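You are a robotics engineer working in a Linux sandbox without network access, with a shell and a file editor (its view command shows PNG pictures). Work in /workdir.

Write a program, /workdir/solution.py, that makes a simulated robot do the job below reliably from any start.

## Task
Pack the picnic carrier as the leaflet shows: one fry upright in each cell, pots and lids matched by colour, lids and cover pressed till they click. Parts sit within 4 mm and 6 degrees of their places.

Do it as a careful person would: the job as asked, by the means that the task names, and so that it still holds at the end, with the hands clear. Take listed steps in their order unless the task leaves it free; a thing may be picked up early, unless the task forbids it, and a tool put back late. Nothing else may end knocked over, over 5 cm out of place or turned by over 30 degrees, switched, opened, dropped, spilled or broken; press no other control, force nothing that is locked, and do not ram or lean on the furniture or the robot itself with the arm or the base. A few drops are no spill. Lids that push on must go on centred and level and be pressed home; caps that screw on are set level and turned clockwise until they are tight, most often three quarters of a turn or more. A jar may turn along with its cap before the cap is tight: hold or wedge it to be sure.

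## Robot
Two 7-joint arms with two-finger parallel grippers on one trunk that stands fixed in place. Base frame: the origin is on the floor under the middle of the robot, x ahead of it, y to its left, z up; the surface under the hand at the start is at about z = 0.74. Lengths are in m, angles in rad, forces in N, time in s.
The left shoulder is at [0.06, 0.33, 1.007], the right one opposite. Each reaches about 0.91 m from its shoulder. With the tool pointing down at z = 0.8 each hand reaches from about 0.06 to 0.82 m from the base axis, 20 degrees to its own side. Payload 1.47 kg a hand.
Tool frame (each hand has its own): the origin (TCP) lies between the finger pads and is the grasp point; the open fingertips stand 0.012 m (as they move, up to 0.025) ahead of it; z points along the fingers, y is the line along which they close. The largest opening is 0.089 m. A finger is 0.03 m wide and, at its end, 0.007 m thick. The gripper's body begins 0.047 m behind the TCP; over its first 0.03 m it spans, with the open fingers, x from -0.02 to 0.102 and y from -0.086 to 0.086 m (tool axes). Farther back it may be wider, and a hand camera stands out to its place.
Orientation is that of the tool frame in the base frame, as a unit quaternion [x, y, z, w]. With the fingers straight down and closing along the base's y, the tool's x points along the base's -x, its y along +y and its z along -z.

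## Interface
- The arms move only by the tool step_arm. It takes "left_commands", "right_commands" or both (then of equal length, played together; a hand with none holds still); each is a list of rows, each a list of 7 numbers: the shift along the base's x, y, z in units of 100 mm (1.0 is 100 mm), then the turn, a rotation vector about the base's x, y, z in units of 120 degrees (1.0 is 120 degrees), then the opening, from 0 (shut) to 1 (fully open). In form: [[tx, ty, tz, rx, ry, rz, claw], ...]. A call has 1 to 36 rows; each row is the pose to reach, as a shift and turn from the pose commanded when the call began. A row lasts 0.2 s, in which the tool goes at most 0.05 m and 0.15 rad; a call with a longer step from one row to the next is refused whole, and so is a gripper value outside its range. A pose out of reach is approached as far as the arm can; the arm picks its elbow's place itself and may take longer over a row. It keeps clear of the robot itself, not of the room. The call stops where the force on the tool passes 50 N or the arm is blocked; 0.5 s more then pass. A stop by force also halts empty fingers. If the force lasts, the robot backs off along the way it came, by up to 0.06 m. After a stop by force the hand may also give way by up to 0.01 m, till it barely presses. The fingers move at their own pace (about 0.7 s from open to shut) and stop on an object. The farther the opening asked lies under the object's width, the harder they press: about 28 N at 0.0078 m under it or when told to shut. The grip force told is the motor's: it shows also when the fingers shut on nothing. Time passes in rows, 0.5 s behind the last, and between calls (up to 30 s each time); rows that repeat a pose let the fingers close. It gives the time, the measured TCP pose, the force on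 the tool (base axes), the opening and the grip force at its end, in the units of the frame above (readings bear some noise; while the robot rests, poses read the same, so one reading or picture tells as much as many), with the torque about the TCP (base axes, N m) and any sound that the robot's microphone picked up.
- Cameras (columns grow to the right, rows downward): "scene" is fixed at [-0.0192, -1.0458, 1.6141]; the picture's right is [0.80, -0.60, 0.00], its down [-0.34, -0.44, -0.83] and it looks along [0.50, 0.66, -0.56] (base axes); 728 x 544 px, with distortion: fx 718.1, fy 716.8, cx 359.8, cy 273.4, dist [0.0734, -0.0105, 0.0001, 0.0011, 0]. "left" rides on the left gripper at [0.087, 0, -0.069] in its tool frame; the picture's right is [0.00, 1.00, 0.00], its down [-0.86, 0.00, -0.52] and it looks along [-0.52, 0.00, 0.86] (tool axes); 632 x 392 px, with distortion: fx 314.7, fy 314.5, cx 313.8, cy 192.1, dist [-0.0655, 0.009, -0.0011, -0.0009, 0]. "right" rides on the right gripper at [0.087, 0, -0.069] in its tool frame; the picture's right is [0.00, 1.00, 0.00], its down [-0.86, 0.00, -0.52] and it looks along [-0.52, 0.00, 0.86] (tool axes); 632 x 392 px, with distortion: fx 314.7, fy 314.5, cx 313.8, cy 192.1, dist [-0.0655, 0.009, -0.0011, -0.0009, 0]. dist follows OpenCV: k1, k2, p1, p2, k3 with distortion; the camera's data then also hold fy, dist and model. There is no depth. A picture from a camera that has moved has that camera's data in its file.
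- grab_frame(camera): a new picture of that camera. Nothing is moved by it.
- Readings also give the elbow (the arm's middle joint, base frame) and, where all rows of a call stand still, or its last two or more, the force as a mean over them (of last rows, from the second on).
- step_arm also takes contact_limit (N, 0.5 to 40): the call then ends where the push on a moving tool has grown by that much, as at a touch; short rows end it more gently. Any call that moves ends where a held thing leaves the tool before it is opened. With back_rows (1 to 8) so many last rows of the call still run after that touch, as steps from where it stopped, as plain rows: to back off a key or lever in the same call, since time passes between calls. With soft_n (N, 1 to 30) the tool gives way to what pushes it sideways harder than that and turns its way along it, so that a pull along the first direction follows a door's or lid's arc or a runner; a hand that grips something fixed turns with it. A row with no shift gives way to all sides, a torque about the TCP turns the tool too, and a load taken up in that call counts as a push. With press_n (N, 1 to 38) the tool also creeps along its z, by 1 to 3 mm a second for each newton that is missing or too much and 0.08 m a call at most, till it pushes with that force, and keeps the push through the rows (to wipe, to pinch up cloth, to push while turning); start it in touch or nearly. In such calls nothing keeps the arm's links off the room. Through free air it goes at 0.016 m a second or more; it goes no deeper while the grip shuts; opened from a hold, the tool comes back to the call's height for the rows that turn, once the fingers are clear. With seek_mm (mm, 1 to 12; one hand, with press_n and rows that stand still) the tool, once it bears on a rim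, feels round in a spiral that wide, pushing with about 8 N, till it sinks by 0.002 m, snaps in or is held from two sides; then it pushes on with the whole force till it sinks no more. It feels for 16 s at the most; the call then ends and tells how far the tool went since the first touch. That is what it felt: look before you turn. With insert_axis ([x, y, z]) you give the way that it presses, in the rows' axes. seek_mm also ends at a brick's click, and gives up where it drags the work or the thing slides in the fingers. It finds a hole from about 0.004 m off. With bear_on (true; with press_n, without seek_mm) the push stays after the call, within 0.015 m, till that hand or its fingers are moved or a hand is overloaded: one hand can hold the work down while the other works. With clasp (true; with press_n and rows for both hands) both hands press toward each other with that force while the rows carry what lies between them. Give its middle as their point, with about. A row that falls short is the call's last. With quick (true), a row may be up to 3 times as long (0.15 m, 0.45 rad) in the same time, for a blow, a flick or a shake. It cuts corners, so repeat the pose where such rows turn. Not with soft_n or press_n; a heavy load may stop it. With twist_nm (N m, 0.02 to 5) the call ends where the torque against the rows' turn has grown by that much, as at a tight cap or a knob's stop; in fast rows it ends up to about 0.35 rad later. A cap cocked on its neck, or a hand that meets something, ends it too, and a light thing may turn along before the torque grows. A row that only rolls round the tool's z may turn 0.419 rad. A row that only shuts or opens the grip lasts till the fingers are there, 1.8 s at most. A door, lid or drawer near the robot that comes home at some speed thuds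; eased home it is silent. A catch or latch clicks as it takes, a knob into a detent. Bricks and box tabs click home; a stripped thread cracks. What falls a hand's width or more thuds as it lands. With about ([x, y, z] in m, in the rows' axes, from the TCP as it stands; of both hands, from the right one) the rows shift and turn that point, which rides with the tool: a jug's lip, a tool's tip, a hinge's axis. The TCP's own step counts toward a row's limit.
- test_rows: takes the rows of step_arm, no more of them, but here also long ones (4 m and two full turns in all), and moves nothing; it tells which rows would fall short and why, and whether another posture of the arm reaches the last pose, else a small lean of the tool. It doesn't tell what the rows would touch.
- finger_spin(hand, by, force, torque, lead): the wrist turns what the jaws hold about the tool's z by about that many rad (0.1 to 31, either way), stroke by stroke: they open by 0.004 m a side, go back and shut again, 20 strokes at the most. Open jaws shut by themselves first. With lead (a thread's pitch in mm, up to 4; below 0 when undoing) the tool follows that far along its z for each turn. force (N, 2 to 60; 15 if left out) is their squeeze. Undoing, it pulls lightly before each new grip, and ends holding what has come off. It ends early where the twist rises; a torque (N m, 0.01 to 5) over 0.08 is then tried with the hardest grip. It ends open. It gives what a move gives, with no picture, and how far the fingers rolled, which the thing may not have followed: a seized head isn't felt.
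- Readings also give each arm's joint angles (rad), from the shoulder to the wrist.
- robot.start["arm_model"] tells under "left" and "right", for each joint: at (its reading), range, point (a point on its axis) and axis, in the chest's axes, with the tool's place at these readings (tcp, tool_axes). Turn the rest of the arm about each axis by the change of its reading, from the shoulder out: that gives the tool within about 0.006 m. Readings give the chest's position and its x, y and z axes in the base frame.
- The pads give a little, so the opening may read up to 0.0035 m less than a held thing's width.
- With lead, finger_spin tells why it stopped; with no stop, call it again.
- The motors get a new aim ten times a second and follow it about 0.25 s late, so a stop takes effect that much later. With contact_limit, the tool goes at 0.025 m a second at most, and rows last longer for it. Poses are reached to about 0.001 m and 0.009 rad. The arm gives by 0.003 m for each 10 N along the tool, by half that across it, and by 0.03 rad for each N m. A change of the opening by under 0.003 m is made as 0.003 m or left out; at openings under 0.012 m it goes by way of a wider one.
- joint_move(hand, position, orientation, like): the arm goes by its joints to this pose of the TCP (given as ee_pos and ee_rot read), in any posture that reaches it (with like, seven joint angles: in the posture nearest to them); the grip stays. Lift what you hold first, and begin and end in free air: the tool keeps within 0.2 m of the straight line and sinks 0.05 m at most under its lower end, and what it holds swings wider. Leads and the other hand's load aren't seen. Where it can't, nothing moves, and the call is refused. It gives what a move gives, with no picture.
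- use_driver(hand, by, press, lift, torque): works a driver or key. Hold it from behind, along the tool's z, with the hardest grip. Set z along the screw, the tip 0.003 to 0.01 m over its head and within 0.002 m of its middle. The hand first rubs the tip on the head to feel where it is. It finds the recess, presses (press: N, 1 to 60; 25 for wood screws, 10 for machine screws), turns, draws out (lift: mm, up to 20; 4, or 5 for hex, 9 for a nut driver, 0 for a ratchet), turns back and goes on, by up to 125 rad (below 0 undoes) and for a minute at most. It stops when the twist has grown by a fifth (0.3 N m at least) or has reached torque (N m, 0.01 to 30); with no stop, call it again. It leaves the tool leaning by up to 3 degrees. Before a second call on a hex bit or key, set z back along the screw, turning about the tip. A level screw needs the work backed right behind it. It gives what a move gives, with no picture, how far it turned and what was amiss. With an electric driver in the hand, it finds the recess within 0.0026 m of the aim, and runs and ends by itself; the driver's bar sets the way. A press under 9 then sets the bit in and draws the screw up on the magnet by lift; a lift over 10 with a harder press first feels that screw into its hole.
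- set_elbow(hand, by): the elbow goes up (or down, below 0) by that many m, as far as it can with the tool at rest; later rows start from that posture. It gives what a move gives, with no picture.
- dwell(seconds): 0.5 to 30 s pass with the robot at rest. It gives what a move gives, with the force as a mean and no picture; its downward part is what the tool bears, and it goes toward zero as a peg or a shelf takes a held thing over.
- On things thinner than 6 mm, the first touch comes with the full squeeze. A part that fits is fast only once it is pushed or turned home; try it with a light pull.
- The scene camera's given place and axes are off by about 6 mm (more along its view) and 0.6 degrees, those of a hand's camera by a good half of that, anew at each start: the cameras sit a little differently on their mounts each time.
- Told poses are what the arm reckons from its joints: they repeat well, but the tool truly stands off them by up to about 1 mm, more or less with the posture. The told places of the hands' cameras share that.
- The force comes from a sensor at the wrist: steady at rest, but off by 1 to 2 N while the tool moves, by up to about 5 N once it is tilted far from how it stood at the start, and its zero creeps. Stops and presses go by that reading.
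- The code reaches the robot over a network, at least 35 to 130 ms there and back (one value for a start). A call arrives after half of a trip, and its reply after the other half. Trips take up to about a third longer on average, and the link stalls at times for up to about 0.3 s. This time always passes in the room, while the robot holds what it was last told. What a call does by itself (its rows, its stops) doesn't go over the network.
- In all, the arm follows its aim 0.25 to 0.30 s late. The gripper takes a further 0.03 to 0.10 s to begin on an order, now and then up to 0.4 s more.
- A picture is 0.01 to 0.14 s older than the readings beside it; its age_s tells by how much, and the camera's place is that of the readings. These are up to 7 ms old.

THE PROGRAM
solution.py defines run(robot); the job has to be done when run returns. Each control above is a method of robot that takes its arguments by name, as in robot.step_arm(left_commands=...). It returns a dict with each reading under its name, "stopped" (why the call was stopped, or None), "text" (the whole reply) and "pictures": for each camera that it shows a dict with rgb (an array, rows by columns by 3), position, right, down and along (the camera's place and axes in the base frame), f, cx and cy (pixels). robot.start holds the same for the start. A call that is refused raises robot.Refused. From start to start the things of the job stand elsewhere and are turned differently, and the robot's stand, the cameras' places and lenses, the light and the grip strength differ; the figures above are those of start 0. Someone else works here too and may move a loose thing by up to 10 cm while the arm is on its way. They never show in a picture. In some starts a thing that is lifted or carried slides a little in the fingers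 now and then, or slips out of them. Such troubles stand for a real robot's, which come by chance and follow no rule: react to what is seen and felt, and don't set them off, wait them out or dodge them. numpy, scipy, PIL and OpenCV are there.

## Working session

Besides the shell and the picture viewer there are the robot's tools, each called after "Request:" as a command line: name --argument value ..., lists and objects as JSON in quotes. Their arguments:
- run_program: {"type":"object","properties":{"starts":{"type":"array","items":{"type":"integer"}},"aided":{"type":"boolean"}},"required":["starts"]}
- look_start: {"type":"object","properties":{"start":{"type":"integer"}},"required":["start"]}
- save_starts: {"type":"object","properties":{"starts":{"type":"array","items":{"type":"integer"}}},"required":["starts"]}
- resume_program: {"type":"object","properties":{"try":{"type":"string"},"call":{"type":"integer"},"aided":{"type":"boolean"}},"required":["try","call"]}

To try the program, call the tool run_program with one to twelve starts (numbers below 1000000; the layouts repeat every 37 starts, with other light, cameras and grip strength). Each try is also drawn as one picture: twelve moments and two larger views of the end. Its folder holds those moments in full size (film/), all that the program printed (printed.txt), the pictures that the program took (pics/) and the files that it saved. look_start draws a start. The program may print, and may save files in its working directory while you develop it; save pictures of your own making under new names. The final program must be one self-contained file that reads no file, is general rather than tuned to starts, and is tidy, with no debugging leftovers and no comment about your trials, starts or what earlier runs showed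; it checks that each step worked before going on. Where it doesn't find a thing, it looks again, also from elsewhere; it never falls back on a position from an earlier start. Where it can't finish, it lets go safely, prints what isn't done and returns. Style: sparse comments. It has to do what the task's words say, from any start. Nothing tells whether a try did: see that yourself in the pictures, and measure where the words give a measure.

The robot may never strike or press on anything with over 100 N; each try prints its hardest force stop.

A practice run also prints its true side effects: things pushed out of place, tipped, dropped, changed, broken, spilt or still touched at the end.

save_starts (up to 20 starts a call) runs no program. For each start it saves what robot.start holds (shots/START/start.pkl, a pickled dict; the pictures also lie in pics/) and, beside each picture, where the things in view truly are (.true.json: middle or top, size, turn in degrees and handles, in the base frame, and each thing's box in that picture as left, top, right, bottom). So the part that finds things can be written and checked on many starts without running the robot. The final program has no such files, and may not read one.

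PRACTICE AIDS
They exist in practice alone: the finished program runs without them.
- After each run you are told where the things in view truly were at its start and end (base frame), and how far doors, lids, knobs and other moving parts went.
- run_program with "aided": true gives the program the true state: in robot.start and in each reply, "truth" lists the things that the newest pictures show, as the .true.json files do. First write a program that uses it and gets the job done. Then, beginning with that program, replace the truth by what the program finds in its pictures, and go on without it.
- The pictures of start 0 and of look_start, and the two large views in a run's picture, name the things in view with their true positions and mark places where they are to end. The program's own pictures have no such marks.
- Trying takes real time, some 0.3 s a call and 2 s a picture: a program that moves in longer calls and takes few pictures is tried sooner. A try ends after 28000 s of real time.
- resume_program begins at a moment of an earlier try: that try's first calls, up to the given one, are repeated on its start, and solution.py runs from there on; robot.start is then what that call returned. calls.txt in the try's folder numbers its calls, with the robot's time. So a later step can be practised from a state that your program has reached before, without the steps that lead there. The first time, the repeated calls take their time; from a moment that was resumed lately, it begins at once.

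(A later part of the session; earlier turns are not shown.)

Request:
run_program --starts '[1,3,5,7,8,12,13,16,25,27,33,36]' --aided true

```text
start 1: the program ran to its end; ended at 63 s after 36 calls; force stops 0; side effects: none; picture: runs/012_start1/film.png
truly, at the start (base frame, m): carrier base middle [0.533, -0.048, 0.754], turned -98.0 degrees; mayonnaise pot middle [0.424, -0.294, 0.761], turned -79.0 degrees; horseradish pot middle [0.43, -0.433, 0.761], turned -113.0 degrees; mustard pot middle [0.567, -0.208, 0.761], turned -85.0 degrees; ice pack middle [0.362, 0.225, 0.771], turned -64.0 degrees; parmesan shaker middle [0.38, -0.14, 0.773], turned 112.0 degrees; fry holder middle [0.37, 0.042, 0.765], turned -118.0 degrees; long divider middle [0.555, 0.118, 0.771], turned -89.0 degrees; short divider middle [0.515, 0.117, 0.771], turned -89.0 degrees; short divider middle [0.475, 0.117, 0.771], turned -89.0 degrees; zucchini fry middle [0.562, 0.343, 0.762], turned -77.0 degrees; zucchini fry middle [0.569, 0.302, 0.762], turned -84.0 degrees; zucchini fry middle [0.577, 0.253, 0.762], turned -78.0 degrees; zucchini fry middle [0.667, 0.364, 0.762], turned -82.0 degrees; zucchini fry middle [0.676, 0.315, 0.762], turned -76.0 degrees; zucchini fry middle [0.683, 0.272, 0.762], turned -80.0 degrees
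truly, at the end (base frame, m): carrier base middle [0.533, -0.048, 0.754], turned -98.0 degrees; mayonnaise pot middle [0.424, -0.294, 0.761], turned -79.0 degrees; horseradish pot middle [0.43, -0.433, 0.761], turned -113.0 degrees; mustard pot middle [0.567, -0.208, 0.761], turned -85.0 degrees; ice pack middle [0.362, 0.225, 0.771], turned -64.0 degrees; parmesan shaker middle [0.38, -0.14, 0.773], turned 112.0 degrees; fry holder middle [0.37, 0.042, 0.765], turned -118.0 degrees; long divider middle [0.555, 0.118, 0.771], turned -89.0 degrees; short divider middle [0.515, 0.117, 0.771], turned -89.0 degrees; short divider middle [0.475, 0.117, 0.771], turned -89.0 degrees; zucchini fry middle [0.562, 0.343, 0.762], turned -77.0 degrees; zucchini fry middle [0.569, 0.302, 0.762], turned -84.0 degrees; zucchini fry middle [0.577, 0.253, 0.762], turned -78.0 degrees; zucchini fry middle [0.667, 0.364, 0.762], turned -82.0 degrees; zucchini fry middle [0.676, 0.315, 0.762], turned -76.0 degrees; zucchini fry middle [0.683, 0.272, 0.762], turned -80.0 degrees

start 3: the program ran to its end; ended at 46 s after 36 calls; force stops 0; side effects: none; picture: runs/012_start3/film.png
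truly, at the start (base frame, m): carrier base middle [0.616, -0.156, 0.754], turned 92.0 degrees; mayonnaise pot middle [0.654, -0.322, 0.761], turned -116.0 degrees; horseradish pot middle [0.567, -0.413, 0.761], turned -156.0 degrees; mustard pot middle [0.537, -0.33, 0.761], turned 54.0 degrees; ice pack middle [0.435, 0.256, 0.771], turned -94.0 degrees; parmesan shaker middle [0.567, -0.512, 0.773], turned 30.0 degrees; fry holder middle [0.463, 0.064, 0.765], turned -135.0 degrees; long divider middle [0.642, 0.079, 0.771], turned -87.0 degrees; short divider middle [0.602, 0.077, 0.771], turned -87.0 degrees; short divider middle [0.562, 0.075, 0.771], turned -87.0 degrees; zucchini fry middle [0.596, 0.281, 0.762], turned -68.0 degrees; zucchini fry middle [0.609, 0.242, 0.762], turned -75.0 degrees; zucchini fry middle [0.626, 0.194, 0.762], turned -69.0 degrees; zucchini fry middle [0.697, 0.319, 0.762], turned -73.0 degrees; zucchini fry middle [0.713, 0.272, 0.762], turned -67.0 degrees; zucchini fry middle [0.727, 0.231, 0.762], turned -71.0 degrees
truly, at the end (base frame, m): carrier base middle [0.616, -0.156, 0.754], turned 92.0 degrees; mayonnaise pot middle [0.654, -0.322, 0.761], turned -116.0 degrees; horseradish pot middle [0.567, -0.413, 0.761], turned -156.0 degrees; mustard pot middle [0.537, -0.33, 0.761], turned 54.0 degrees; ice pack middle [0.435, 0.256, 0.771], turned -94.0 degrees; parmesan shaker middle [0.567, -0.512, 0.773], turned 30.0 degrees; fry holder middle [0.463, 0.064, 0.765], turned -135.0 degrees; long divider middle [0.642, 0.079, 0.771], turned -87.0 degrees; short divider middle [0.602, 0.077, 0.771], turned -87.0 degrees; short divider middle [0.562, 0.075, 0.771], turned -87.0 degrees; zucchini fry middle [0.596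, 0.281, 0.762], turned -68.0 degrees; zucchini fry middle [0.609, 0.242, 0.762], turned -75.0 degrees; zucchini fry middle [0.626, 0.194, 0.762], turned -69.0 degrees; zucchini fry middle [0.697, 0.319, 0.762], turned -73.0 degrees; zucchini fry middle [0.713, 0.272, 0.762], turned -67.0 degrees; zucchini fry middle [0.727, 0.231, 0.762], turned -71.0 degrees
SHORT left 134.5 None [-2.609, -1.808, 0.363, 2.147, 1.15, 2.697, 3.063]
SHORT left 314.7 None [-2.609, -1.808, 0.363, 2.149, 1.15, 2.695, 3.063]
SHORT left 472.0 None [-2.609, -1.808, 0.363, 2.149, 1.15, 2.695, 3.063]
SHORT left 351.2 None [-2.609, -1.808, 0.363, 2.149, 1.15, 2.695, 3.063]
SHORT left 520.3 None [-2.609, -1.808, 0.363, 2.149, 1.15, 2.695, 3.063]
SHORT left 622.7 None [-2.609, -1.808, 0.363, 2.149, 1.15, 2.695, 3.063]
SHORT left 588.5 None [-2.604, -1.81, 0.36, 2.147, 1.15, 2.698, 3.068]
SHORT left 573.8 None [-2.601, -1.813, 0.361, 2.15, 1.154, 2.698, 3.065]

start 5: the program ran to its end; ended at 62 s after 36 calls; force stops 0; side effects: none; picture: runs/012_start5/film.png
truly, at the start (base frame, m): carrier base middle [0.523, 0.013, 0.754], turned 19.0 degrees; mayonnaise pot middle [0.646, -0.154, 0.761], turned -72.0 degrees; horseradish pot middle [0.557, -0.277, 0.761], turned -35.0 degrees; mustard pot middle [0.58, -0.172, 0.761], turned -94.0 degrees; ice pack middle [0.459, 0.31, 0.771], turned 1.0 degrees; parmesan shaker middle [0.671, 0.012, 0.773], turned -22.0 degrees; fry holder middle [0.456, 0.178, 0.765], turned -94.0 degrees; long divider middle [0.648, 0.201, 0.771], turned -92.0 degrees; short divider middle [0.608, 0.202, 0.771], turned -92.0 degrees; short divider middle [0.568, 0.204, 0.771], turned -92.0 degrees; zucchini fry middle [0.643, 0.41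, 0.762], turned -94.0 degrees; zucchini fry middle [0.638, 0.369, 0.762], turned -101.0 degrees; zucchini fry middle [0.632, 0.319, 0.762], turned -95.0 degrees; zucchini fry middle [0.751, 0.399, 0.762], turned -99.0 degrees; zucchini fry middle [0.744, 0.349, 0.762], turned -93.0 degrees; zucchini fry middle [0.739, 0.306, 0.762], turned -97.0 degrees
truly, at the end (base frame, m): carrier base middle [0.523, 0.013, 0.754], turned 19.0 degrees; mayonnaise pot middle [0.646, -0.154, 0.761], turned -72.0 degrees; horseradish pot middle [0.557, -0.277, 0.761], turned -35.0 degrees; mustard pot middle [0.58, -0.172, 0.761], turned -94.0 degrees; ice pack middle [0.459, 0.31, 0.771], turned 1.0 degrees; parmesan shaker middle [0.671, 0.012, 0.773], turned -22.0 degrees; fry holder middle [0.456, 0.178, 0.765], turned -94.0 degrees; long divider middle [0.648, 0.201, 0.771], turned -92.0 degrees; short divider middle [0.608, 0.202, 0.771], turned -92.0 degrees; short divider middle [0.568, 0.204, 0.771], turned -92.0 degrees; zucchini fry middle [0.643, 0.41, 0.762], turned -94.0 degrees; zucchini fry middle [0.638, 0.369, 0.762], turned -101.0 degrees; zucchini fry middle [0.632, 0.319, 0.762], turned -95.0 degrees; zucchini fry middle [0.751, 0.399, 0.762], turned -99.0 degrees; zucchini fry middle [0.744, 0.349, 0.762], turned -93.0 degrees; zucchini fry middle [0.739, 0.306, 0.762], turned -97.0 degrees

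start 7: the program ran to its end; ended at 66 s after 36 calls; force stops 0; side effects: none; picture: runs/012_start7/film.png
truly, at the start (base frame, m): carrier base middle [0.698, -0.093, 0.754], turned -85.0 degrees; mayonnaise pot middle [0.761, -0.34, 0.761], turned -102.0 degrees; horseradish pot middle [0.645, -0.376, 0.761], turned -102.0 degrees; mustard pot middle [0.665, -0.239, 0.761], turned -139.0 degrees; ice pack middle [0.627, 0.048, 0.771], turned -2.0 degrees; parmesan shaker middle [0.573, -0.174, 0.773], turned -28.0 degrees; fry holder middle [0.545, -0.052, 0.765], turned -102.0 degrees; long divider middle [0.825, 0.096, 0.771], turned -100.0 degrees; short divider middle [0.786, 0.103, 0.771], turned -100.0 degrees; short divider middle [0.746, 0.11, 0.771], turned -100.0 degrees; zucchini fry middle [0.605, 0.298, 0.762], turned -82.0 degrees; zucchini fry middle [0.609, 0.257, 0.762], turned -89.0 degrees; zucchini fry middle [0.613, 0.207, 0.762], turned -83.0 degrees; zucchini fry middle [0.712, 0.311, 0.762], turned -87.0 degrees; zucchini fry middle [0.717, 0.261, 0.762], turned -81.0 degrees; zucchini fry middle [0.72, 0.218, 0.762], turned -85.0 degrees
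truly, at the end (base frame, m): carrier base middle [0.698, -0.093, 0.754], turned -85.0 degrees; mayonnaise pot middle [0.761, -0.34, 0.761], turned -102.0 degrees; horseradish pot middle [0.645, -0.376, 0.761], turned -102.0 degrees; mustard pot middle [0.665, -0.239, 0.761], turned -139.0 degrees; ice pack middle [0.627, 0.048, 0.771], turned -2.0 degrees; parmesan shaker middle [0.573, -0.174, 0.773], turned -28.0 degrees; fry holder middle [0.545, -0.052, 0.765], turned -102.0 degrees; long divider middle [0.825, 0.096, 0.771], turned -100.0 degrees; short divider middle [0.786, 0.103, 0.771], turned -100.0 degrees; short divider middle [0.746, 0.11, 0.771], turned -100.0 degrees; zucchini fry middle [0.605, 0.298, 0.762], turned -82.0 degrees; zucchini fry middle [0.609, 0.257, 0.762], turned -89.0 degrees; zucchini fry middle [0.613, 0.207, 0.762], turned -83.0 degrees; zucchini fry middle [0.712, 0.311, 0.762], turned -87.0 degrees; zucchini fry middle [0.717, 0.261, 0.762], turned -81.0 degrees; zucchini fry middle [0.72, 0.218, 0.762], turned -85.0 degrees

start 8: the program ran to its end; ended at 64 s after 36 calls; force stops 0; side effects: none; picture: runs/012_start8/film.png
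truly, at the start (base frame, m): carrier base middle [0.605, 0.095, 0.754], turned 12.0 degrees; mayonnaise pot middle [0.656, -0.077, 0.761], turned -120.0 degrees; horseradish pot middle [0.499, -0.123, 0.761], turned -136.0 degrees; mustard pot middle [0.584, -0.075, 0.761], turned 90.0 degrees; ice pack middle [0.439, 0.444, 0.771], turned 168.0 degrees; parmesan shaker middle [0.717, -0.148, 0.773], turned -142.0 degrees; fry holder middle [0.471, 0.293, 0.765], turned 12.0 degrees; long divider middle [0.668, 0.283, 0.771], turned -108.0 degrees; short divider middle [0.63, 0.295, 0.771], turned -108.0 degrees; short divider middle [0.591, 0.307, 0.771], turned -108.0 degrees; zucchini fry middle [0.596, 0.51, 0.762], turned -79.0 degrees; zucchini fry middle [0.602, 0.469, 0.762], turned -86.0 degrees; zucchini fry middle [0.609, 0.42, 0.762], turned -80.0 degrees; zucchini fry middle [0.702, 0.529, 0.762], turned -84.0 degrees; zucchini fry middle [0.709, 0.48, 0.762], turned -78.0 degrees; zucchini fry middle [0.716, 0.437, 0.762], turned -82.0 degrees
truly, at the end (base frame, m): carrier base middle [0.605, 0.095, 0.754], turned 12.0 degrees; mayonnaise pot middle [0.656, -0.077, 0.761], turned -120.0 degrees; horseradish pot middle [0.499, -0.123, 0.761], turned -136.0 degrees; mustard pot middle [0.584, -0.075, 0.761], turned 90.0 degrees; ice pack middle [0.439, 0.444, 0.771], turned 168.0 degrees; parmesan shaker middle [0.717, -0.148, 0.773], turned -142.0 degrees; fry holder middle [0.471, 0.293, 0.765], turned 12.0 degrees; long divider middle [0.668, 0.283, 0.771], turned -108.0 degrees; short divider middle [0.63, 0.295, 0.771], turned -108.0 degrees; short divider middle [0.591, 0.307, 0.771], turned -108.0 degrees; zucchini fry middle [0.596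, 0.51, 0.762], turned -79.0 degrees; zucchini fry middle [0.602, 0.469, 0.762], turned -86.0 degrees; zucchini fry middle [0.609, 0.42, 0.762], turned -80.0 degrees; zucchini fry middle [0.702, 0.529, 0.762], turned -84.0 degrees; zucchini fry middle [0.709, 0.48, 0.762], turned -78.0 degrees; zucchini fry middle [0.716, 0.437, 0.762], turned -82.0 degrees

start 12: the program ran to its end; ended at 47 s after 36 calls; force stops 0; side effects: none; picture: runs/012_start12/film.png
truly, at the start (base frame, m): carrier base middle [0.688, -0.094, 0.754], turned 167.0 degrees; mayonnaise pot middle [0.594, -0.365, 0.761], turned 52.0 degrees; horseradish pot middle [0.606, -0.447, 0.761], turned -79.0 degrees; mustard pot middle [0.638, -0.231, 0.761], turned -41.0 degrees; ice pack middle [0.581, 0.161, 0.771], turned 61.0 degrees; parmesan shaker middle [0.781, -0.231, 0.773], turned -122.0 degrees; fry holder middle [0.506, 0.003, 0.765], turned 130.0 degrees; long divider middle [0.748, 0.06, 0.771], turned -104.0 degrees; short divider middle [0.709, 0.07, 0.771], turned -104.0 degrees; short divider middle [0.67, 0.08, 0.771], turned -104.0 degrees; zucchini fry middle [0.704, 0.276, 0.762], turned -79.0 degrees; zucchini fry middle [0.71, 0.235, 0.762], turned -86.0 degrees; zucchini fry middle [0.717, 0.185, 0.762], turned -80.0 degrees; zucchini fry middle [0.81, 0.294, 0.762], turned -84.0 degrees; zucchini fry middle [0.817, 0.245, 0.762], turned -78.0 degrees; zucchini fry middle [0.823, 0.202, 0.762], turned -82.0 degrees
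truly, at the end (base frame, m): carrier base middle [0.688, -0.094, 0.754], turned 167.0 degrees; mayonnaise pot middle [0.594, -0.365, 0.761], turned 52.0 degrees; horseradish pot middle [0.606, -0.447, 0.761], turned -79.0 degrees; mustard pot middle [0.638, -0.231, 0.761], turned -41.0 degrees; ice pack middle [0.581, 0.161, 0.771], turned 61.0 degrees; parmesan shaker middle [0.781, -0.231, 0.773], turned -122.0 degrees; fry holder middle [0.506, 0.003, 0.765], turned 130.0 degrees; long divider middle [0.748, 0.06, 0.771], turned -104.0 degrees; short divider middle [0.709, 0.07, 0.771], turned -104.0 degrees; short divider middle [0.67, 0.08, 0.771], turned -104.0 degrees; zucchini fry middle [0.704, 0.276, 0.762], turned -79.0 degrees; zucchini fry middle [0.71, 0.235, 0.762], turned -86.0 degrees; zucchini fry middle [0.717, 0.185, 0.762], turned -80.0 degrees; zucchini fry middle [0.81, 0.294, 0.762], turned -84.0 degrees; zucchini fry middle [0.817, 0.245, 0.762], turned -78.0 degrees; zucchini fry middle [0.823, 0.202, 0.762], turned -82.0 degrees
SHORT left 134.9 None [-2.609, -1.806, 0.361, 2.145, 1.148, 2.695, 3.063]
SHORT left 314.9 None [-2.609, -1.806, 0.361, 2.145, 1.148, 2.695, 3.063]
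SHORT left 472.5 None [-2.609, -1.806, 0.361, 2.145, 1.148, 2.695, 3.063]
SHORT left 351.6 None [-2.609, -1.806, 0.361, 2.145, 1.148, 2.695, 3.063]
SHORT left 463.9 None [-2.609, -1.806, 0.361, 2.145, 1.148, 2.695, 3.063]
SHORT left 585.7 None [-2.609, -1.806, 0.361, 2.145, 1.148, 2.695, 3.063]
SHORT left 554.3 None [-2.606, -1.812, 0.36, 2.147, 1.154, 2.698, 3.07]
SHORT left 537.3 None [-2.606, -1.812, 0.36, 2.147, 1.154, 2.698, 3.07]

start 13: the program ran to its end; ended at 49 s after 36 calls; force stops 0; side effects: none; picture: runs/012_start13/film.png
truly, at the start (base frame, m): carrier base middle [0.612, 0.077, 0.754], turned -16.0 degrees; mayonnaise pot middle [0.618, -0.196, 0.761], turned -89.0 degrees; horseradish pot middle [0.505, -0.308, 0.761], turned -104.0 degrees; mustard pot middle [0.722, -0.097, 0.761], turned 115.0 degrees; ice pack middle [0.504, 0.351, 0.771], turned 65.0 degrees; parmesan shaker middle [0.765, 0.084, 0.773], turned 116.0 degrees; fry holder middle [0.529, 0.246, 0.765], turned 35.0 degrees; long divider middle [0.729, 0.273, 0.771], turned -84.0 degrees; short divider middle [0.69, 0.269, 0.771], turned -84.0 degrees; short divider middle [0.65, 0.265, 0.771], turned -84.0 degrees; zucchini fry middle [0.657, 0.483, 0.762], turned -93.0 degrees; zucchini fry middle [0.652, 0.442, 0.762], turned -100.0 degrees; zucchini fry middle [0.647, 0.393, 0.762], turned -94.0 degrees; zucchini fry middle [0.764, 0.475, 0.762], turned -98.0 degrees; zucchini fry middle [0.759, 0.426, 0.762], turned -92.0 degrees; zucchini fry middle [0.755, 0.383, 0.762], turned -96.0 degrees
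truly, at the end (base frame, m): carrier base middle [0.612, 0.077, 0.754], turned -16.0 degrees; mayonnaise pot middle [0.618, -0.196, 0.761], turned -89.0 degrees; horseradish pot middle [0.505, -0.308, 0.761], turned -104.0 degrees; ice pack middle [0.504, 0.351, 0.771], turned 65.0 degrees; parmesan shaker middle [0.765, 0.084, 0.773], turned 116.0 degrees; fry holder middle [0.529, 0.246, 0.765], turned 35.0 degrees; long divider middle [0.729, 0.273, 0.771], turned -84.0 degrees; short divider middle [0.69, 0.269, 0.771], turned -84.0 degrees; short divider middle [0.65, 0.265, 0.771], turned -84.0 degrees; zucchini fry middle [0.657, 0.483, 0.762], turned -93.0 degrees; zucchini fry middle [0.652, 0.442, 0.762], turned -100.0 degrees; zucchini fry middle [0.647, 0.393, 0.762], turned -94.0 degrees; zucchini fry middle [0.764, 0.475, 0.762], turned -98.0 degrees; zucchini fry middle [0.759, 0.426, 0.762], turned -92.0 degrees; zucchini fry middle [0.755, 0.383, 0.762], turned -96.0 degrees; white pot lid middle [0.488, -0.213, 0.746], turned -93.0 degrees
SHORT left 134.6 None [-2.613, -1.81, 0.356, 2.145, 1.148, 2.698, 3.056]
SHORT left 314.7 None [-2.613, -1.808, 0.358, 2.145, 1.15, 2.698, 3.056]
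SHORT left 472.2 None [-2.613, -1.808, 0.358, 2.145, 1.15, 2.698, 3.056]
SHORT left 351.4 None [-2.613, -1.808, 0.358, 2.145, 1.15, 2.698, 3.056]
SHORT left 340.7 None [-2.613, -1.808, 0.358, 2.145, 1.15, 2.698, 3.056]
SHORT left 431.2 None [-2.613, -1.808, 0.358, 2.145, 1.15, 2.698, 3.056]
SHORT left 451.4 None [-2.613, -1.808, 0.358, 2.143, 1.152, 2.7, 3.06]
SHORT left 374.8 None [-2.566, -1.845, 0.358, 2.15, 1.194, 2.714, 3.054]

start 16: the program ran to its end; ended at 63 s after 36 calls; force stops 0; side effects: none; picture: runs/012_start16/film.png
truly, at the start (base frame, m): carrier base middle [0.59, 0.091, 0.754], turned -83.0 degrees; mayonnaise pot middle [0.446, -0.07, 0.761], turned -71.0 degrees; horseradish pot middle [0.565, -0.202, 0.761], turned 123.0 degrees; mustard pot middle [0.631, -0.072, 0.761], turned -151.0 degrees; ice pack middle [0.457, 0.407, 0.771], turned 41.0 degrees; parmesan shaker middle [0.744, 0.083, 0.773], turned -157.0 degrees; fry holder middle [0.495, 0.263, 0.765], turned 91.0 degrees; long divider middle [0.696, 0.283, 0.771], turned -85.0 degrees; short divider middle [0.656, 0.279, 0.771], turned -85.0 degrees; short divider middle [0.616, 0.276, 0.771], turned -85.0 degrees; zucchini fry middle [0.624, 0.524, 0.762], turned -108.0 degrees; zucchini fry middle [0.609, 0.485, 0.762], turned -115.0 degrees; zucchini fry middle [0.591, 0.439, 0.762], turned -109.0 degrees; zucchini fry middle [0.726, 0.488, 0.762], turned -113.0 degrees; zucchini fry middle [0.708, 0.441, 0.762], turned -107.0 degrees; zucchini fry middle [0.692, 0.401, 0.762], turned -111.0 degrees
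truly, at the end (base frame, m): carrier base middle [0.59, 0.091, 0.754], turned -83.0 degrees; mayonnaise pot middle [0.446, -0.07, 0.761], turned -71.0 degrees; horseradish pot middle [0.565, -0.202, 0.761], turned 123.0 degrees; mustard pot middle [0.631, -0.072, 0.761], turned -151.0 degrees; parmesan shaker middle [0.744, 0.083, 0.773], turned -157.0 degrees; fry holder middle [0.495, 0.263, 0.765], turned 91.0 degrees; long divider middle [0.696, 0.283, 0.771], turned -85.0 degrees; short divider middle [0.656, 0.279, 0.771], turned -85.0 degrees; short divider middle [0.616, 0.276, 0.771], turned -85.0 degrees; zucchini fry middle [0.624, 0.524, 0.762], turned -108.0 degrees; zucchini fry middle [0.591, 0.439, 0.762], turned -109.0 degrees; zucchini fry middle [0.726, 0.488, 0.762], turned -113.0 degrees; zucchini fry middle [0.708, 0.441, 0.762], turned -107.0 degrees; zucchini fry middle [0.692, 0.401, 0.762], turned -111.0 degrees; white pot lid middle [0.472, -0.279, 0.746], turned -94.0 degrees; purple pot lid middle [0.435, 0.037, 0.746], turned -135.0 degrees

start 25: the program ran to its end; ended at 63 s after 36 calls; force stops 0; side effects: none; picture: runs/012_start25/film.png
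truly, at the start (base frame, m): carrier base middle [0.517, -0.104, 0.754], turned -33.0 degrees; mayonnaise pot middle [0.641, -0.304, 0.761], turned -67.0 degrees; horseradish pot middle [0.604, -0.452, 0.761], turned 109.0 degrees; mustard pot middle [0.552, -0.293, 0.761], turned 114.0 degrees; ice pack middle [0.467, 0.192, 0.771], turned -169.0 degrees; parmesan shaker middle [0.675, -0.115, 0.773], turned -154.0 degrees; fry holder middle [0.492, 0.08, 0.765], turned -90.0 degrees; long divider middle [0.648, 0.082, 0.771], turned -92.0 degrees; short divider middle [0.608, 0.083, 0.771], turned -92.0 degrees; short divider middle [0.568, 0.084, 0.771], turned -92.0 degrees; zucchini fry middle [0.631, 0.326, 0.762], turned -104.0 degrees; zucchini fry middle [0.619, 0.287, 0.762], turned -111.0 degrees; zucchini fry middle [0.604, 0.239, 0.762], turned -105.0 degrees; zucchini fry middle [0.735, 0.298, 0.762], turned -109.0 degrees; zucchini fry middle [0.72, 0.25, 0.762], turned -103.0 degrees; zucchini fry middle [0.707, 0.208, 0.762], turned -107.0 degrees
truly, at the end (base frame, m): carrier base middle [0.517, -0.104, 0.754], turned -33.0 degrees; mayonnaise pot middle [0.641, -0.304, 0.761], turned -67.0 degrees; horseradish pot middle [0.604, -0.452, 0.761], turned 109.0 degrees; mustard pot middle [0.552, -0.293, 0.761], turned 114.0 degrees; ice pack middle [0.467, 0.192, 0.771], turned -169.0 degrees; parmesan shaker middle [0.675, -0.115, 0.773], turned -154.0 degrees; fry holder middle [0.492, 0.08, 0.765], turned -90.0 degrees; long divider middle [0.648, 0.082, 0.771], turned -92.0 degrees; short divider middle [0.608, 0.083, 0.771], turned -92.0 degrees; short divider middle [0.568, 0.084, 0.771], turned -92.0 degrees; zucchini fry middle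 [0.631, 0.326, 0.762], turned -104.0 degrees; zucchini fry middle [0.619, 0.287, 0.762], turned -111.0 degrees; zucchini fry middle [0.604, 0.239, 0.762], turned -105.0 degrees; zucchini fry middle [0.735, 0.298, 0.762], turned -109.0 degrees; zucchini fry middle [0.72, 0.25, 0.762], turned -103.0 degrees; zucchini fry middle [0.707, 0.208, 0.762], turned -107.0 degrees

start 27: the program ran to its end; ended at 45 s after 36 calls; force stops 0; side effects: none; picture: runs/012_start27/film.png
truly, at the start (base frame, m): carrier base middle [0.645, 0.09, 0.754], turned -90.0 degrees; mayonnaise pot middle [0.59, -0.16, 0.761], turned -90.0 degrees; horseradish pot middle [0.678, -0.207, 0.761], turned -178.0 degrees; mustard pot middle [0.71, -0.135, 0.761], turned -24.0 degrees; ice pack middle [0.513, 0.261, 0.771], turned -63.0 degrees; parmesan shaker middle [0.778, 0.056, 0.773], turned -30.0 degrees; fry holder middle [0.497, 0.047, 0.765], turned -21.0 degrees; long divider middle [0.695, 0.252, 0.771], turned -119.0 degrees; short divider middle [0.66, 0.272, 0.771], turned -119.0 degrees; short divider middle [0.626, 0.291, 0.771], turned -119.0 degrees; zucchini fry middle [0.679, 0.497, 0.762], turned -93.0 degrees; zucchini fry middle [0.675, 0.456, 0.762], turned -100.0 degrees; zucchini fry middle [0.67, 0.406, 0.762], turned -94.0 degrees; zucchini fry middle [0.787, 0.49, 0.762], turned -98.0 degrees; zucchini fry middle [0.782, 0.44, 0.762], turned -92.0 degrees; zucchini fry middle [0.777, 0.397, 0.762], turned -96.0 degrees
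truly, at the end (base frame, m): carrier base middle [0.645, 0.09, 0.754], turned -90.0 degrees; mayonnaise pot middle [0.59, -0.16, 0.761], turned -90.0 degrees; horseradish pot middle [0.678, -0.207, 0.761], turned -178.0 degrees; mustard pot middle [0.71, -0.135, 0.761], turned -24.0 degrees; ice pack middle [0.513, 0.261, 0.771], turned -63.0 degrees; parmesan shaker middle [0.778, 0.056, 0.773], turned -30.0 degrees; fry holder middle [0.497, 0.047, 0.765], turned -21.0 degrees; long divider middle [0.695, 0.252, 0.771], turned -119.0 degrees; short divider middle [0.66, 0.272, 0.771], turned -119.0 degrees; short divider middle [0.626, 0.291, 0.771], turned -119.0 degrees; zucchini fry middle [0.679, 0.497, 0.762], turned -93.0 degrees; zucchini fry middle [0.675, 0.456, 0.762], turned -100.0 degrees; zucchini fry middle [0.67, 0.406, 0.762], turned -94.0 degrees; zucchini fry middle [0.787, 0.49, 0.762], turned -98.0 degrees; zucchini fry middle [0.782, 0.44, 0.762], turned -92.0 degrees; zucchini fry middle [0.777, 0.397, 0.762], turned -96.0 degrees
SHORT left 135.0 None [-2.608, -1.806, 0.363, 2.145, 1.147, 2.693, 3.058]
SHORT left 314.9 None [-2.608, -1.803, 0.367, 2.145, 1.147, 2.695, 3.058]
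SHORT left 472.4 None [-2.608, -1.803, 0.367, 2.145, 1.147, 2.695, 3.058]
SHORT left 351.6 None [-2.608, -1.803, 0.367, 2.145, 1.147, 2.695, 3.058]
SHORT left 336.3 None [-2.608, -1.803, 0.367, 2.145, 1.147, 2.695, 3.058]
SHORT left 441.7 None [-2.608, -1.803, 0.367, 2.145, 1.147, 2.695, 3.058]
SHORT left 459.9 None [-2.606, -1.805, 0.365, 2.145, 1.148, 2.697, 3.061]
SHORT left 402.5 None [-2.597, -1.813, 0.363, 2.145, 1.159, 2.698, 3.065]

start 33: the program ran to its end; ended at 45 s after 36 calls; force stops 0; side effects: none; picture: runs/012_start33/film.png
truly, at the start (base frame, m): carrier base middle [0.685, 0.094, 0.754], turned 53.0 degrees; mayonnaise pot middle [0.643, -0.157, 0.761], turned -105.0 degrees; horseradish pot middle [0.66, -0.328, 0.761], turned -109.0 degrees; mustard pot middle [0.637, -0.063, 0.761], turned -88.0 degrees; ice pack middle [0.565, 0.451, 0.771], turned -27.0 degrees; parmesan shaker middle [0.597, -0.225, 0.773], turned 172.0 degrees; fry holder middle [0.591, 0.293, 0.765], turned 151.0 degrees; long divider middle [0.772, 0.274, 0.771], turned -91.0 degrees; short divider middle [0.732, 0.275, 0.771], turned -91.0 degrees; short divider middle [0.692, 0.276, 0.771], turned -91.0 degrees; zucchini fry middle [0.689, 0.521, 0.762], turned -81.0 degrees; zucchini fry middle [0.693, 0.48, 0.762], turned -88.0 degrees; zucchini fry middle [0.697, 0.43, 0.762], turned -82.0 degrees; zucchini fry middle [0.796, 0.535, 0.762], turned -86.0 degrees; zucchini fry middle [0.801, 0.485, 0.762], turned -80.0 degrees; zucchini fry middle [0.805, 0.442, 0.762], turned -84.0 degrees
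truly, at the end (base frame, m): carrier base middle [0.685, 0.094, 0.754], turned 53.0 degrees; mayonnaise pot middle [0.643, -0.157, 0.761], turned -105.0 degrees; horseradish pot middle [0.66, -0.328, 0.761], turned -109.0 degrees; mustard pot middle [0.637, -0.063, 0.761], turned -88.0 degrees; ice pack middle [0.565, 0.451, 0.771], turned -27.0 degrees; parmesan shaker middle [0.597, -0.225, 0.773], turned 172.0 degrees; fry holder middle [0.591, 0.293, 0.765], turned 151.0 degrees; long divider middle [0.772, 0.274, 0.771], turned -91.0 degrees; short divider middle [0.732, 0.275, 0.771], turned -91.0 degrees; short divider middle [0.692, 0.276, 0.771], turned -91.0 degrees; zucchini fry middle [0.689, 0.521, 0.762], turned -81.0 degrees; zucchini fry middle [0.693, 0.48, 0.762], turned -88.0 degrees; zucchini fry middle [0.697, 0.43, 0.762], turned -82.0 degrees; zucchini fry middle [0.796, 0.535, 0.762], turned -86.0 degrees; zucchini fry middle [0.801, 0.485, 0.762], turned -80.0 degrees; zucchini fry middle [0.805, 0.442, 0.762], turned -84.0 degrees
SHORT left 134.5 None [-2.608, -1.805, 0.363, 2.143, 1.148, 2.693, 3.058]
SHORT left 314.8 None [-2.608, -1.801, 0.367, 2.143, 1.147, 2.695, 3.058]
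SHORT left 472.3 None [-2.608, -1.801, 0.367, 2.143, 1.147, 2.695, 3.058]
SHORT left 351.5 None [-2.608, -1.801, 0.367, 2.143, 1.147, 2.695, 3.058]
SHORT left 357.0 None [-2.608, -1.801, 0.367, 2.143, 1.147, 2.695, 3.058]
SHORT left 465.5 None [-2.608, -1.801, 0.367, 2.143, 1.147, 2.695, 3.058]
SHORT left 481.5 None [-2.606, -1.801, 0.365, 2.142, 1.15, 2.697, 3.061]
SHORT left 425.2 None [-2.601, -1.806, 0.365, 2.142, 1.157, 2.698, 3.065]

start 36: the program ran to its end; ended at 62 s after 36 calls; force stops 0; side effects: none; picture: runs/012_start36/film.png
truly, at the start (base frame, m): carrier base middle [0.654, 0.01, 0.754], turned -82.0 degrees; mayonnaise pot middle [0.653, -0.234, 0.761], turned -66.0 degrees; horseradish pot middle [0.657, -0.367, 0.761], turned -172.0 degrees; mustard pot middle [0.701, -0.144, 0.761], turned 19.0 degrees; ice pack middle [0.553, 0.321, 0.771], turned -88.0 degrees; parmesan shaker middle [0.609, -0.167, 0.773], turned -28.0 degrees; fry holder middle [0.622, 0.208, 0.765], turned 146.0 degrees; long divider middle [0.813, 0.176, 0.771], turned -101.0 degrees; short divider middle [0.774, 0.183, 0.771], turned -101.0 degrees; short divider middle [0.734, 0.191, 0.771], turned -101.0 degrees; zucchini fry middle [0.677, 0.437, 0.762], turned -96.0 degrees; zucchini fry middle [0.671, 0.396, 0.762], turned -103.0 degrees; zucchini fry middle [0.663, 0.346, 0.762], turned -97.0 degrees; zucchini fry middle [0.784, 0.423, 0.762], turned -101.0 degrees; zucchini fry middle [0.776, 0.373, 0.762], turned -95.0 degrees; zucchini fry middle [0.769, 0.331, 0.762], turned -99.0 degrees
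truly, at the end (base frame, m): carrier base middle [0.654, 0.01, 0.754], turned -82.0 degrees; mayonnaise pot middle [0.653, -0.234, 0.761], turned -66.0 degrees; horseradish pot middle [0.657, -0.367, 0.761], turned -172.0 degrees; mustard pot middle [0.701, -0.144, 0.761], turned 19.0 degrees; ice pack middle [0.553, 0.321, 0.771], turned -88.0 degrees; parmesan shaker middle [0.609, -0.167, 0.773], turned -28.0 degrees; fry holder middle [0.622, 0.208, 0.765], turned 146.0 degrees; long divider middle [0.813, 0.176, 0.771], turned -101.0 degrees; short divider middle [0.774, 0.183, 0.771], turned -101.0 degrees; short divider middle [0.734, 0.191, 0.771], turned -101.0 degrees; zucchini fry middle [0.677, 0.437, 0.762], turned -96.0 degrees; zucchini fry middle [0.671, 0.396, 0.762], turned -103.0 degrees; zucchini fry middle [0.663, 0.346, 0.762], turned -97.0 degrees; zucchini fry middle [0.784, 0.423, 0.762], turned -101.0 degrees; zucchini fry middle [0.776, 0.373, 0.762], turned -95.0 degrees; zucchini fry middle [0.769, 0.331, 0.762], turned -99.0 degrees
```

```bash
cd /workdir; cat runs/012_*/printed.txt
```

```text
SHORT left 134.9 None [-2.609, -1.806, 0.361, 2.145, 1.148, 2.695, 3.063]
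SHORT left 314.9 None [-2.609, -1.806, 0.361, 2.145, 1.148, 2.695, 3.063]
SHORT left 472.5 None [-2.609, -1.806, 0.361, 2.145, 1.148, 2.695, 3.063]
SHORT left 351.6 None [-2.609, -1.806, 0.361, 2.145, 1.148, 2.695, 3.063]
SHORT left 463.9 None [-2.609, -1.806, 0.361, 2.145, 1.148, 2.695, 3.063]
SHORT left 585.7 None [-2.609, -1.806, 0.361, 2.145, 1.148, 2.695, 3.063]
SHORT left 554.3 None [-2.606, -1.812, 0.36, 2.147, 1.154, 2.698, 3.07]
SHORT left 537.3 None [-2.606, -1.812, 0.36, 2.147, 1.154, 2.698, 3.07]
SHORT left 134.6 None [-2.613, -1.81, 0.356, 2.145, 1.148, 2.698, 3.056]
SHORT left 314.7 None [-2.613, -1.808, 0.358, 2.145, 1.15, 2.698, 3.056]
SHORT left 472.2 None [-2.613, -1.808, 0.358, 2.145, 1.15, 2.698, 3.056]
SHORT left 351.4 None [-2.613, -1.808, 0.358, 2.145, 1.15, 2.698, 3.056]
SHORT left 340.7 None [-2.613, -1.808, 0.358, 2.145, 1.15, 2.698, 3.056]
SHORT left 431.2 None [-2.613, -1.808, 0.358, 2.145, 1.15, 2.698, 3.056]
SHORT left 451.4 None [-2.613, -1.808, 0.358, 2.143, 1.152, 2.7, 3.06]
SHORT left 374.8 None [-2.566, -1.845, 0.358, 2.15, 1.194, 2.714, 3.054]
SHORT left 135.0 None [-2.608, -1.806, 0.363, 2.145, 1.147, 2.693, 3.058]
SHORT left 314.9 None [-2.608, -1.803, 0.367, 2.145, 1.147, 2.695, 3.058]
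SHORT left 472.4 None [-2.608, -1.803, 0.367, 2.145, 1.147, 2.695, 3.058]
SHORT left 351.6 None [-2.608, -1.803, 0.367, 2.145, 1.147, 2.695, 3.058]
SHORT left 336.3 None [-2.608, -1.803, 0.367, 2.145, 1.147, 2.695, 3.058]
SHORT left 441.7 None [-2.608, -1.803, 0.367, 2.145, 1.147, 2.695, 3.058]
SHORT left 459.9 None [-2.606, -1.805, 0.365, 2.145, 1.148, 2.697, 3.061]
SHORT left 402.5 None [-2.597, -1.813, 0.363, 2.145, 1.159, 2.698, 3.065]
SHORT left 134.5 None [-2.609, -1.808, 0.363, 2.147, 1.15, 2.697, 3.063]
SHORT left 314.7 None [-2.609, -1.808, 0.363, 2.149, 1.15, 2.695, 3.063]
SHORT left 472.0 None [-2.609, -1.808, 0.363, 2.149, 1.15, 2.695, 3.063]
SHORT left 351.2 None [-2.609, -1.808, 0.363, 2.149, 1.15, 2.695, 3.063]
SHORT left 520.3 None [-2.609, -1.808, 0.363, 2.149, 1.15, 2.695, 3.063]
SHORT left 622.7 None [-2.609, -1.808, 0.363, 2.149, 1.15, 2.695, 3.063]
SHORT left 588.5 None [-2.604, -1.81, 0.36, 2.147, 1.15, 2.698, 3.068]
SHORT left 573.8 None [-2.601, -1.813, 0.361, 2.15, 1.154, 2.698, 3.065]
SHORT left 134.5 None [-2.608, -1.805, 0.363, 2.143, 1.148, 2.693, 3.058]
SHORT left 314.8 None [-2.608, -1.801, 0.367, 2.143, 1.147, 2.695, 3.058]
SHORT left 472.3 None [-2.608, -1.801, 0.367, 2.143, 1.147, 2.695, 3.058]
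SHORT left 351.5 None [-2.608, -1.801, 0.367, 2.143, 1.147, 2.695, 3.058]
SHORT left 357.0 None [-2.608, -1.801, 0.367, 2.143, 1.147, 2.695, 3.058]
SHORT left 465.5 None [-2.608, -1.801, 0.367, 2.143, 1.147, 2.695, 3.058]
SHORT left 481.5 None [-2.606, -1.801, 0.365, 2.142, 1.15, 2.697, 3.061]
SHORT left 425.2 None [-2.601, -1.806, 0.365, 2.142, 1.157, 2.698, 3.065]
```

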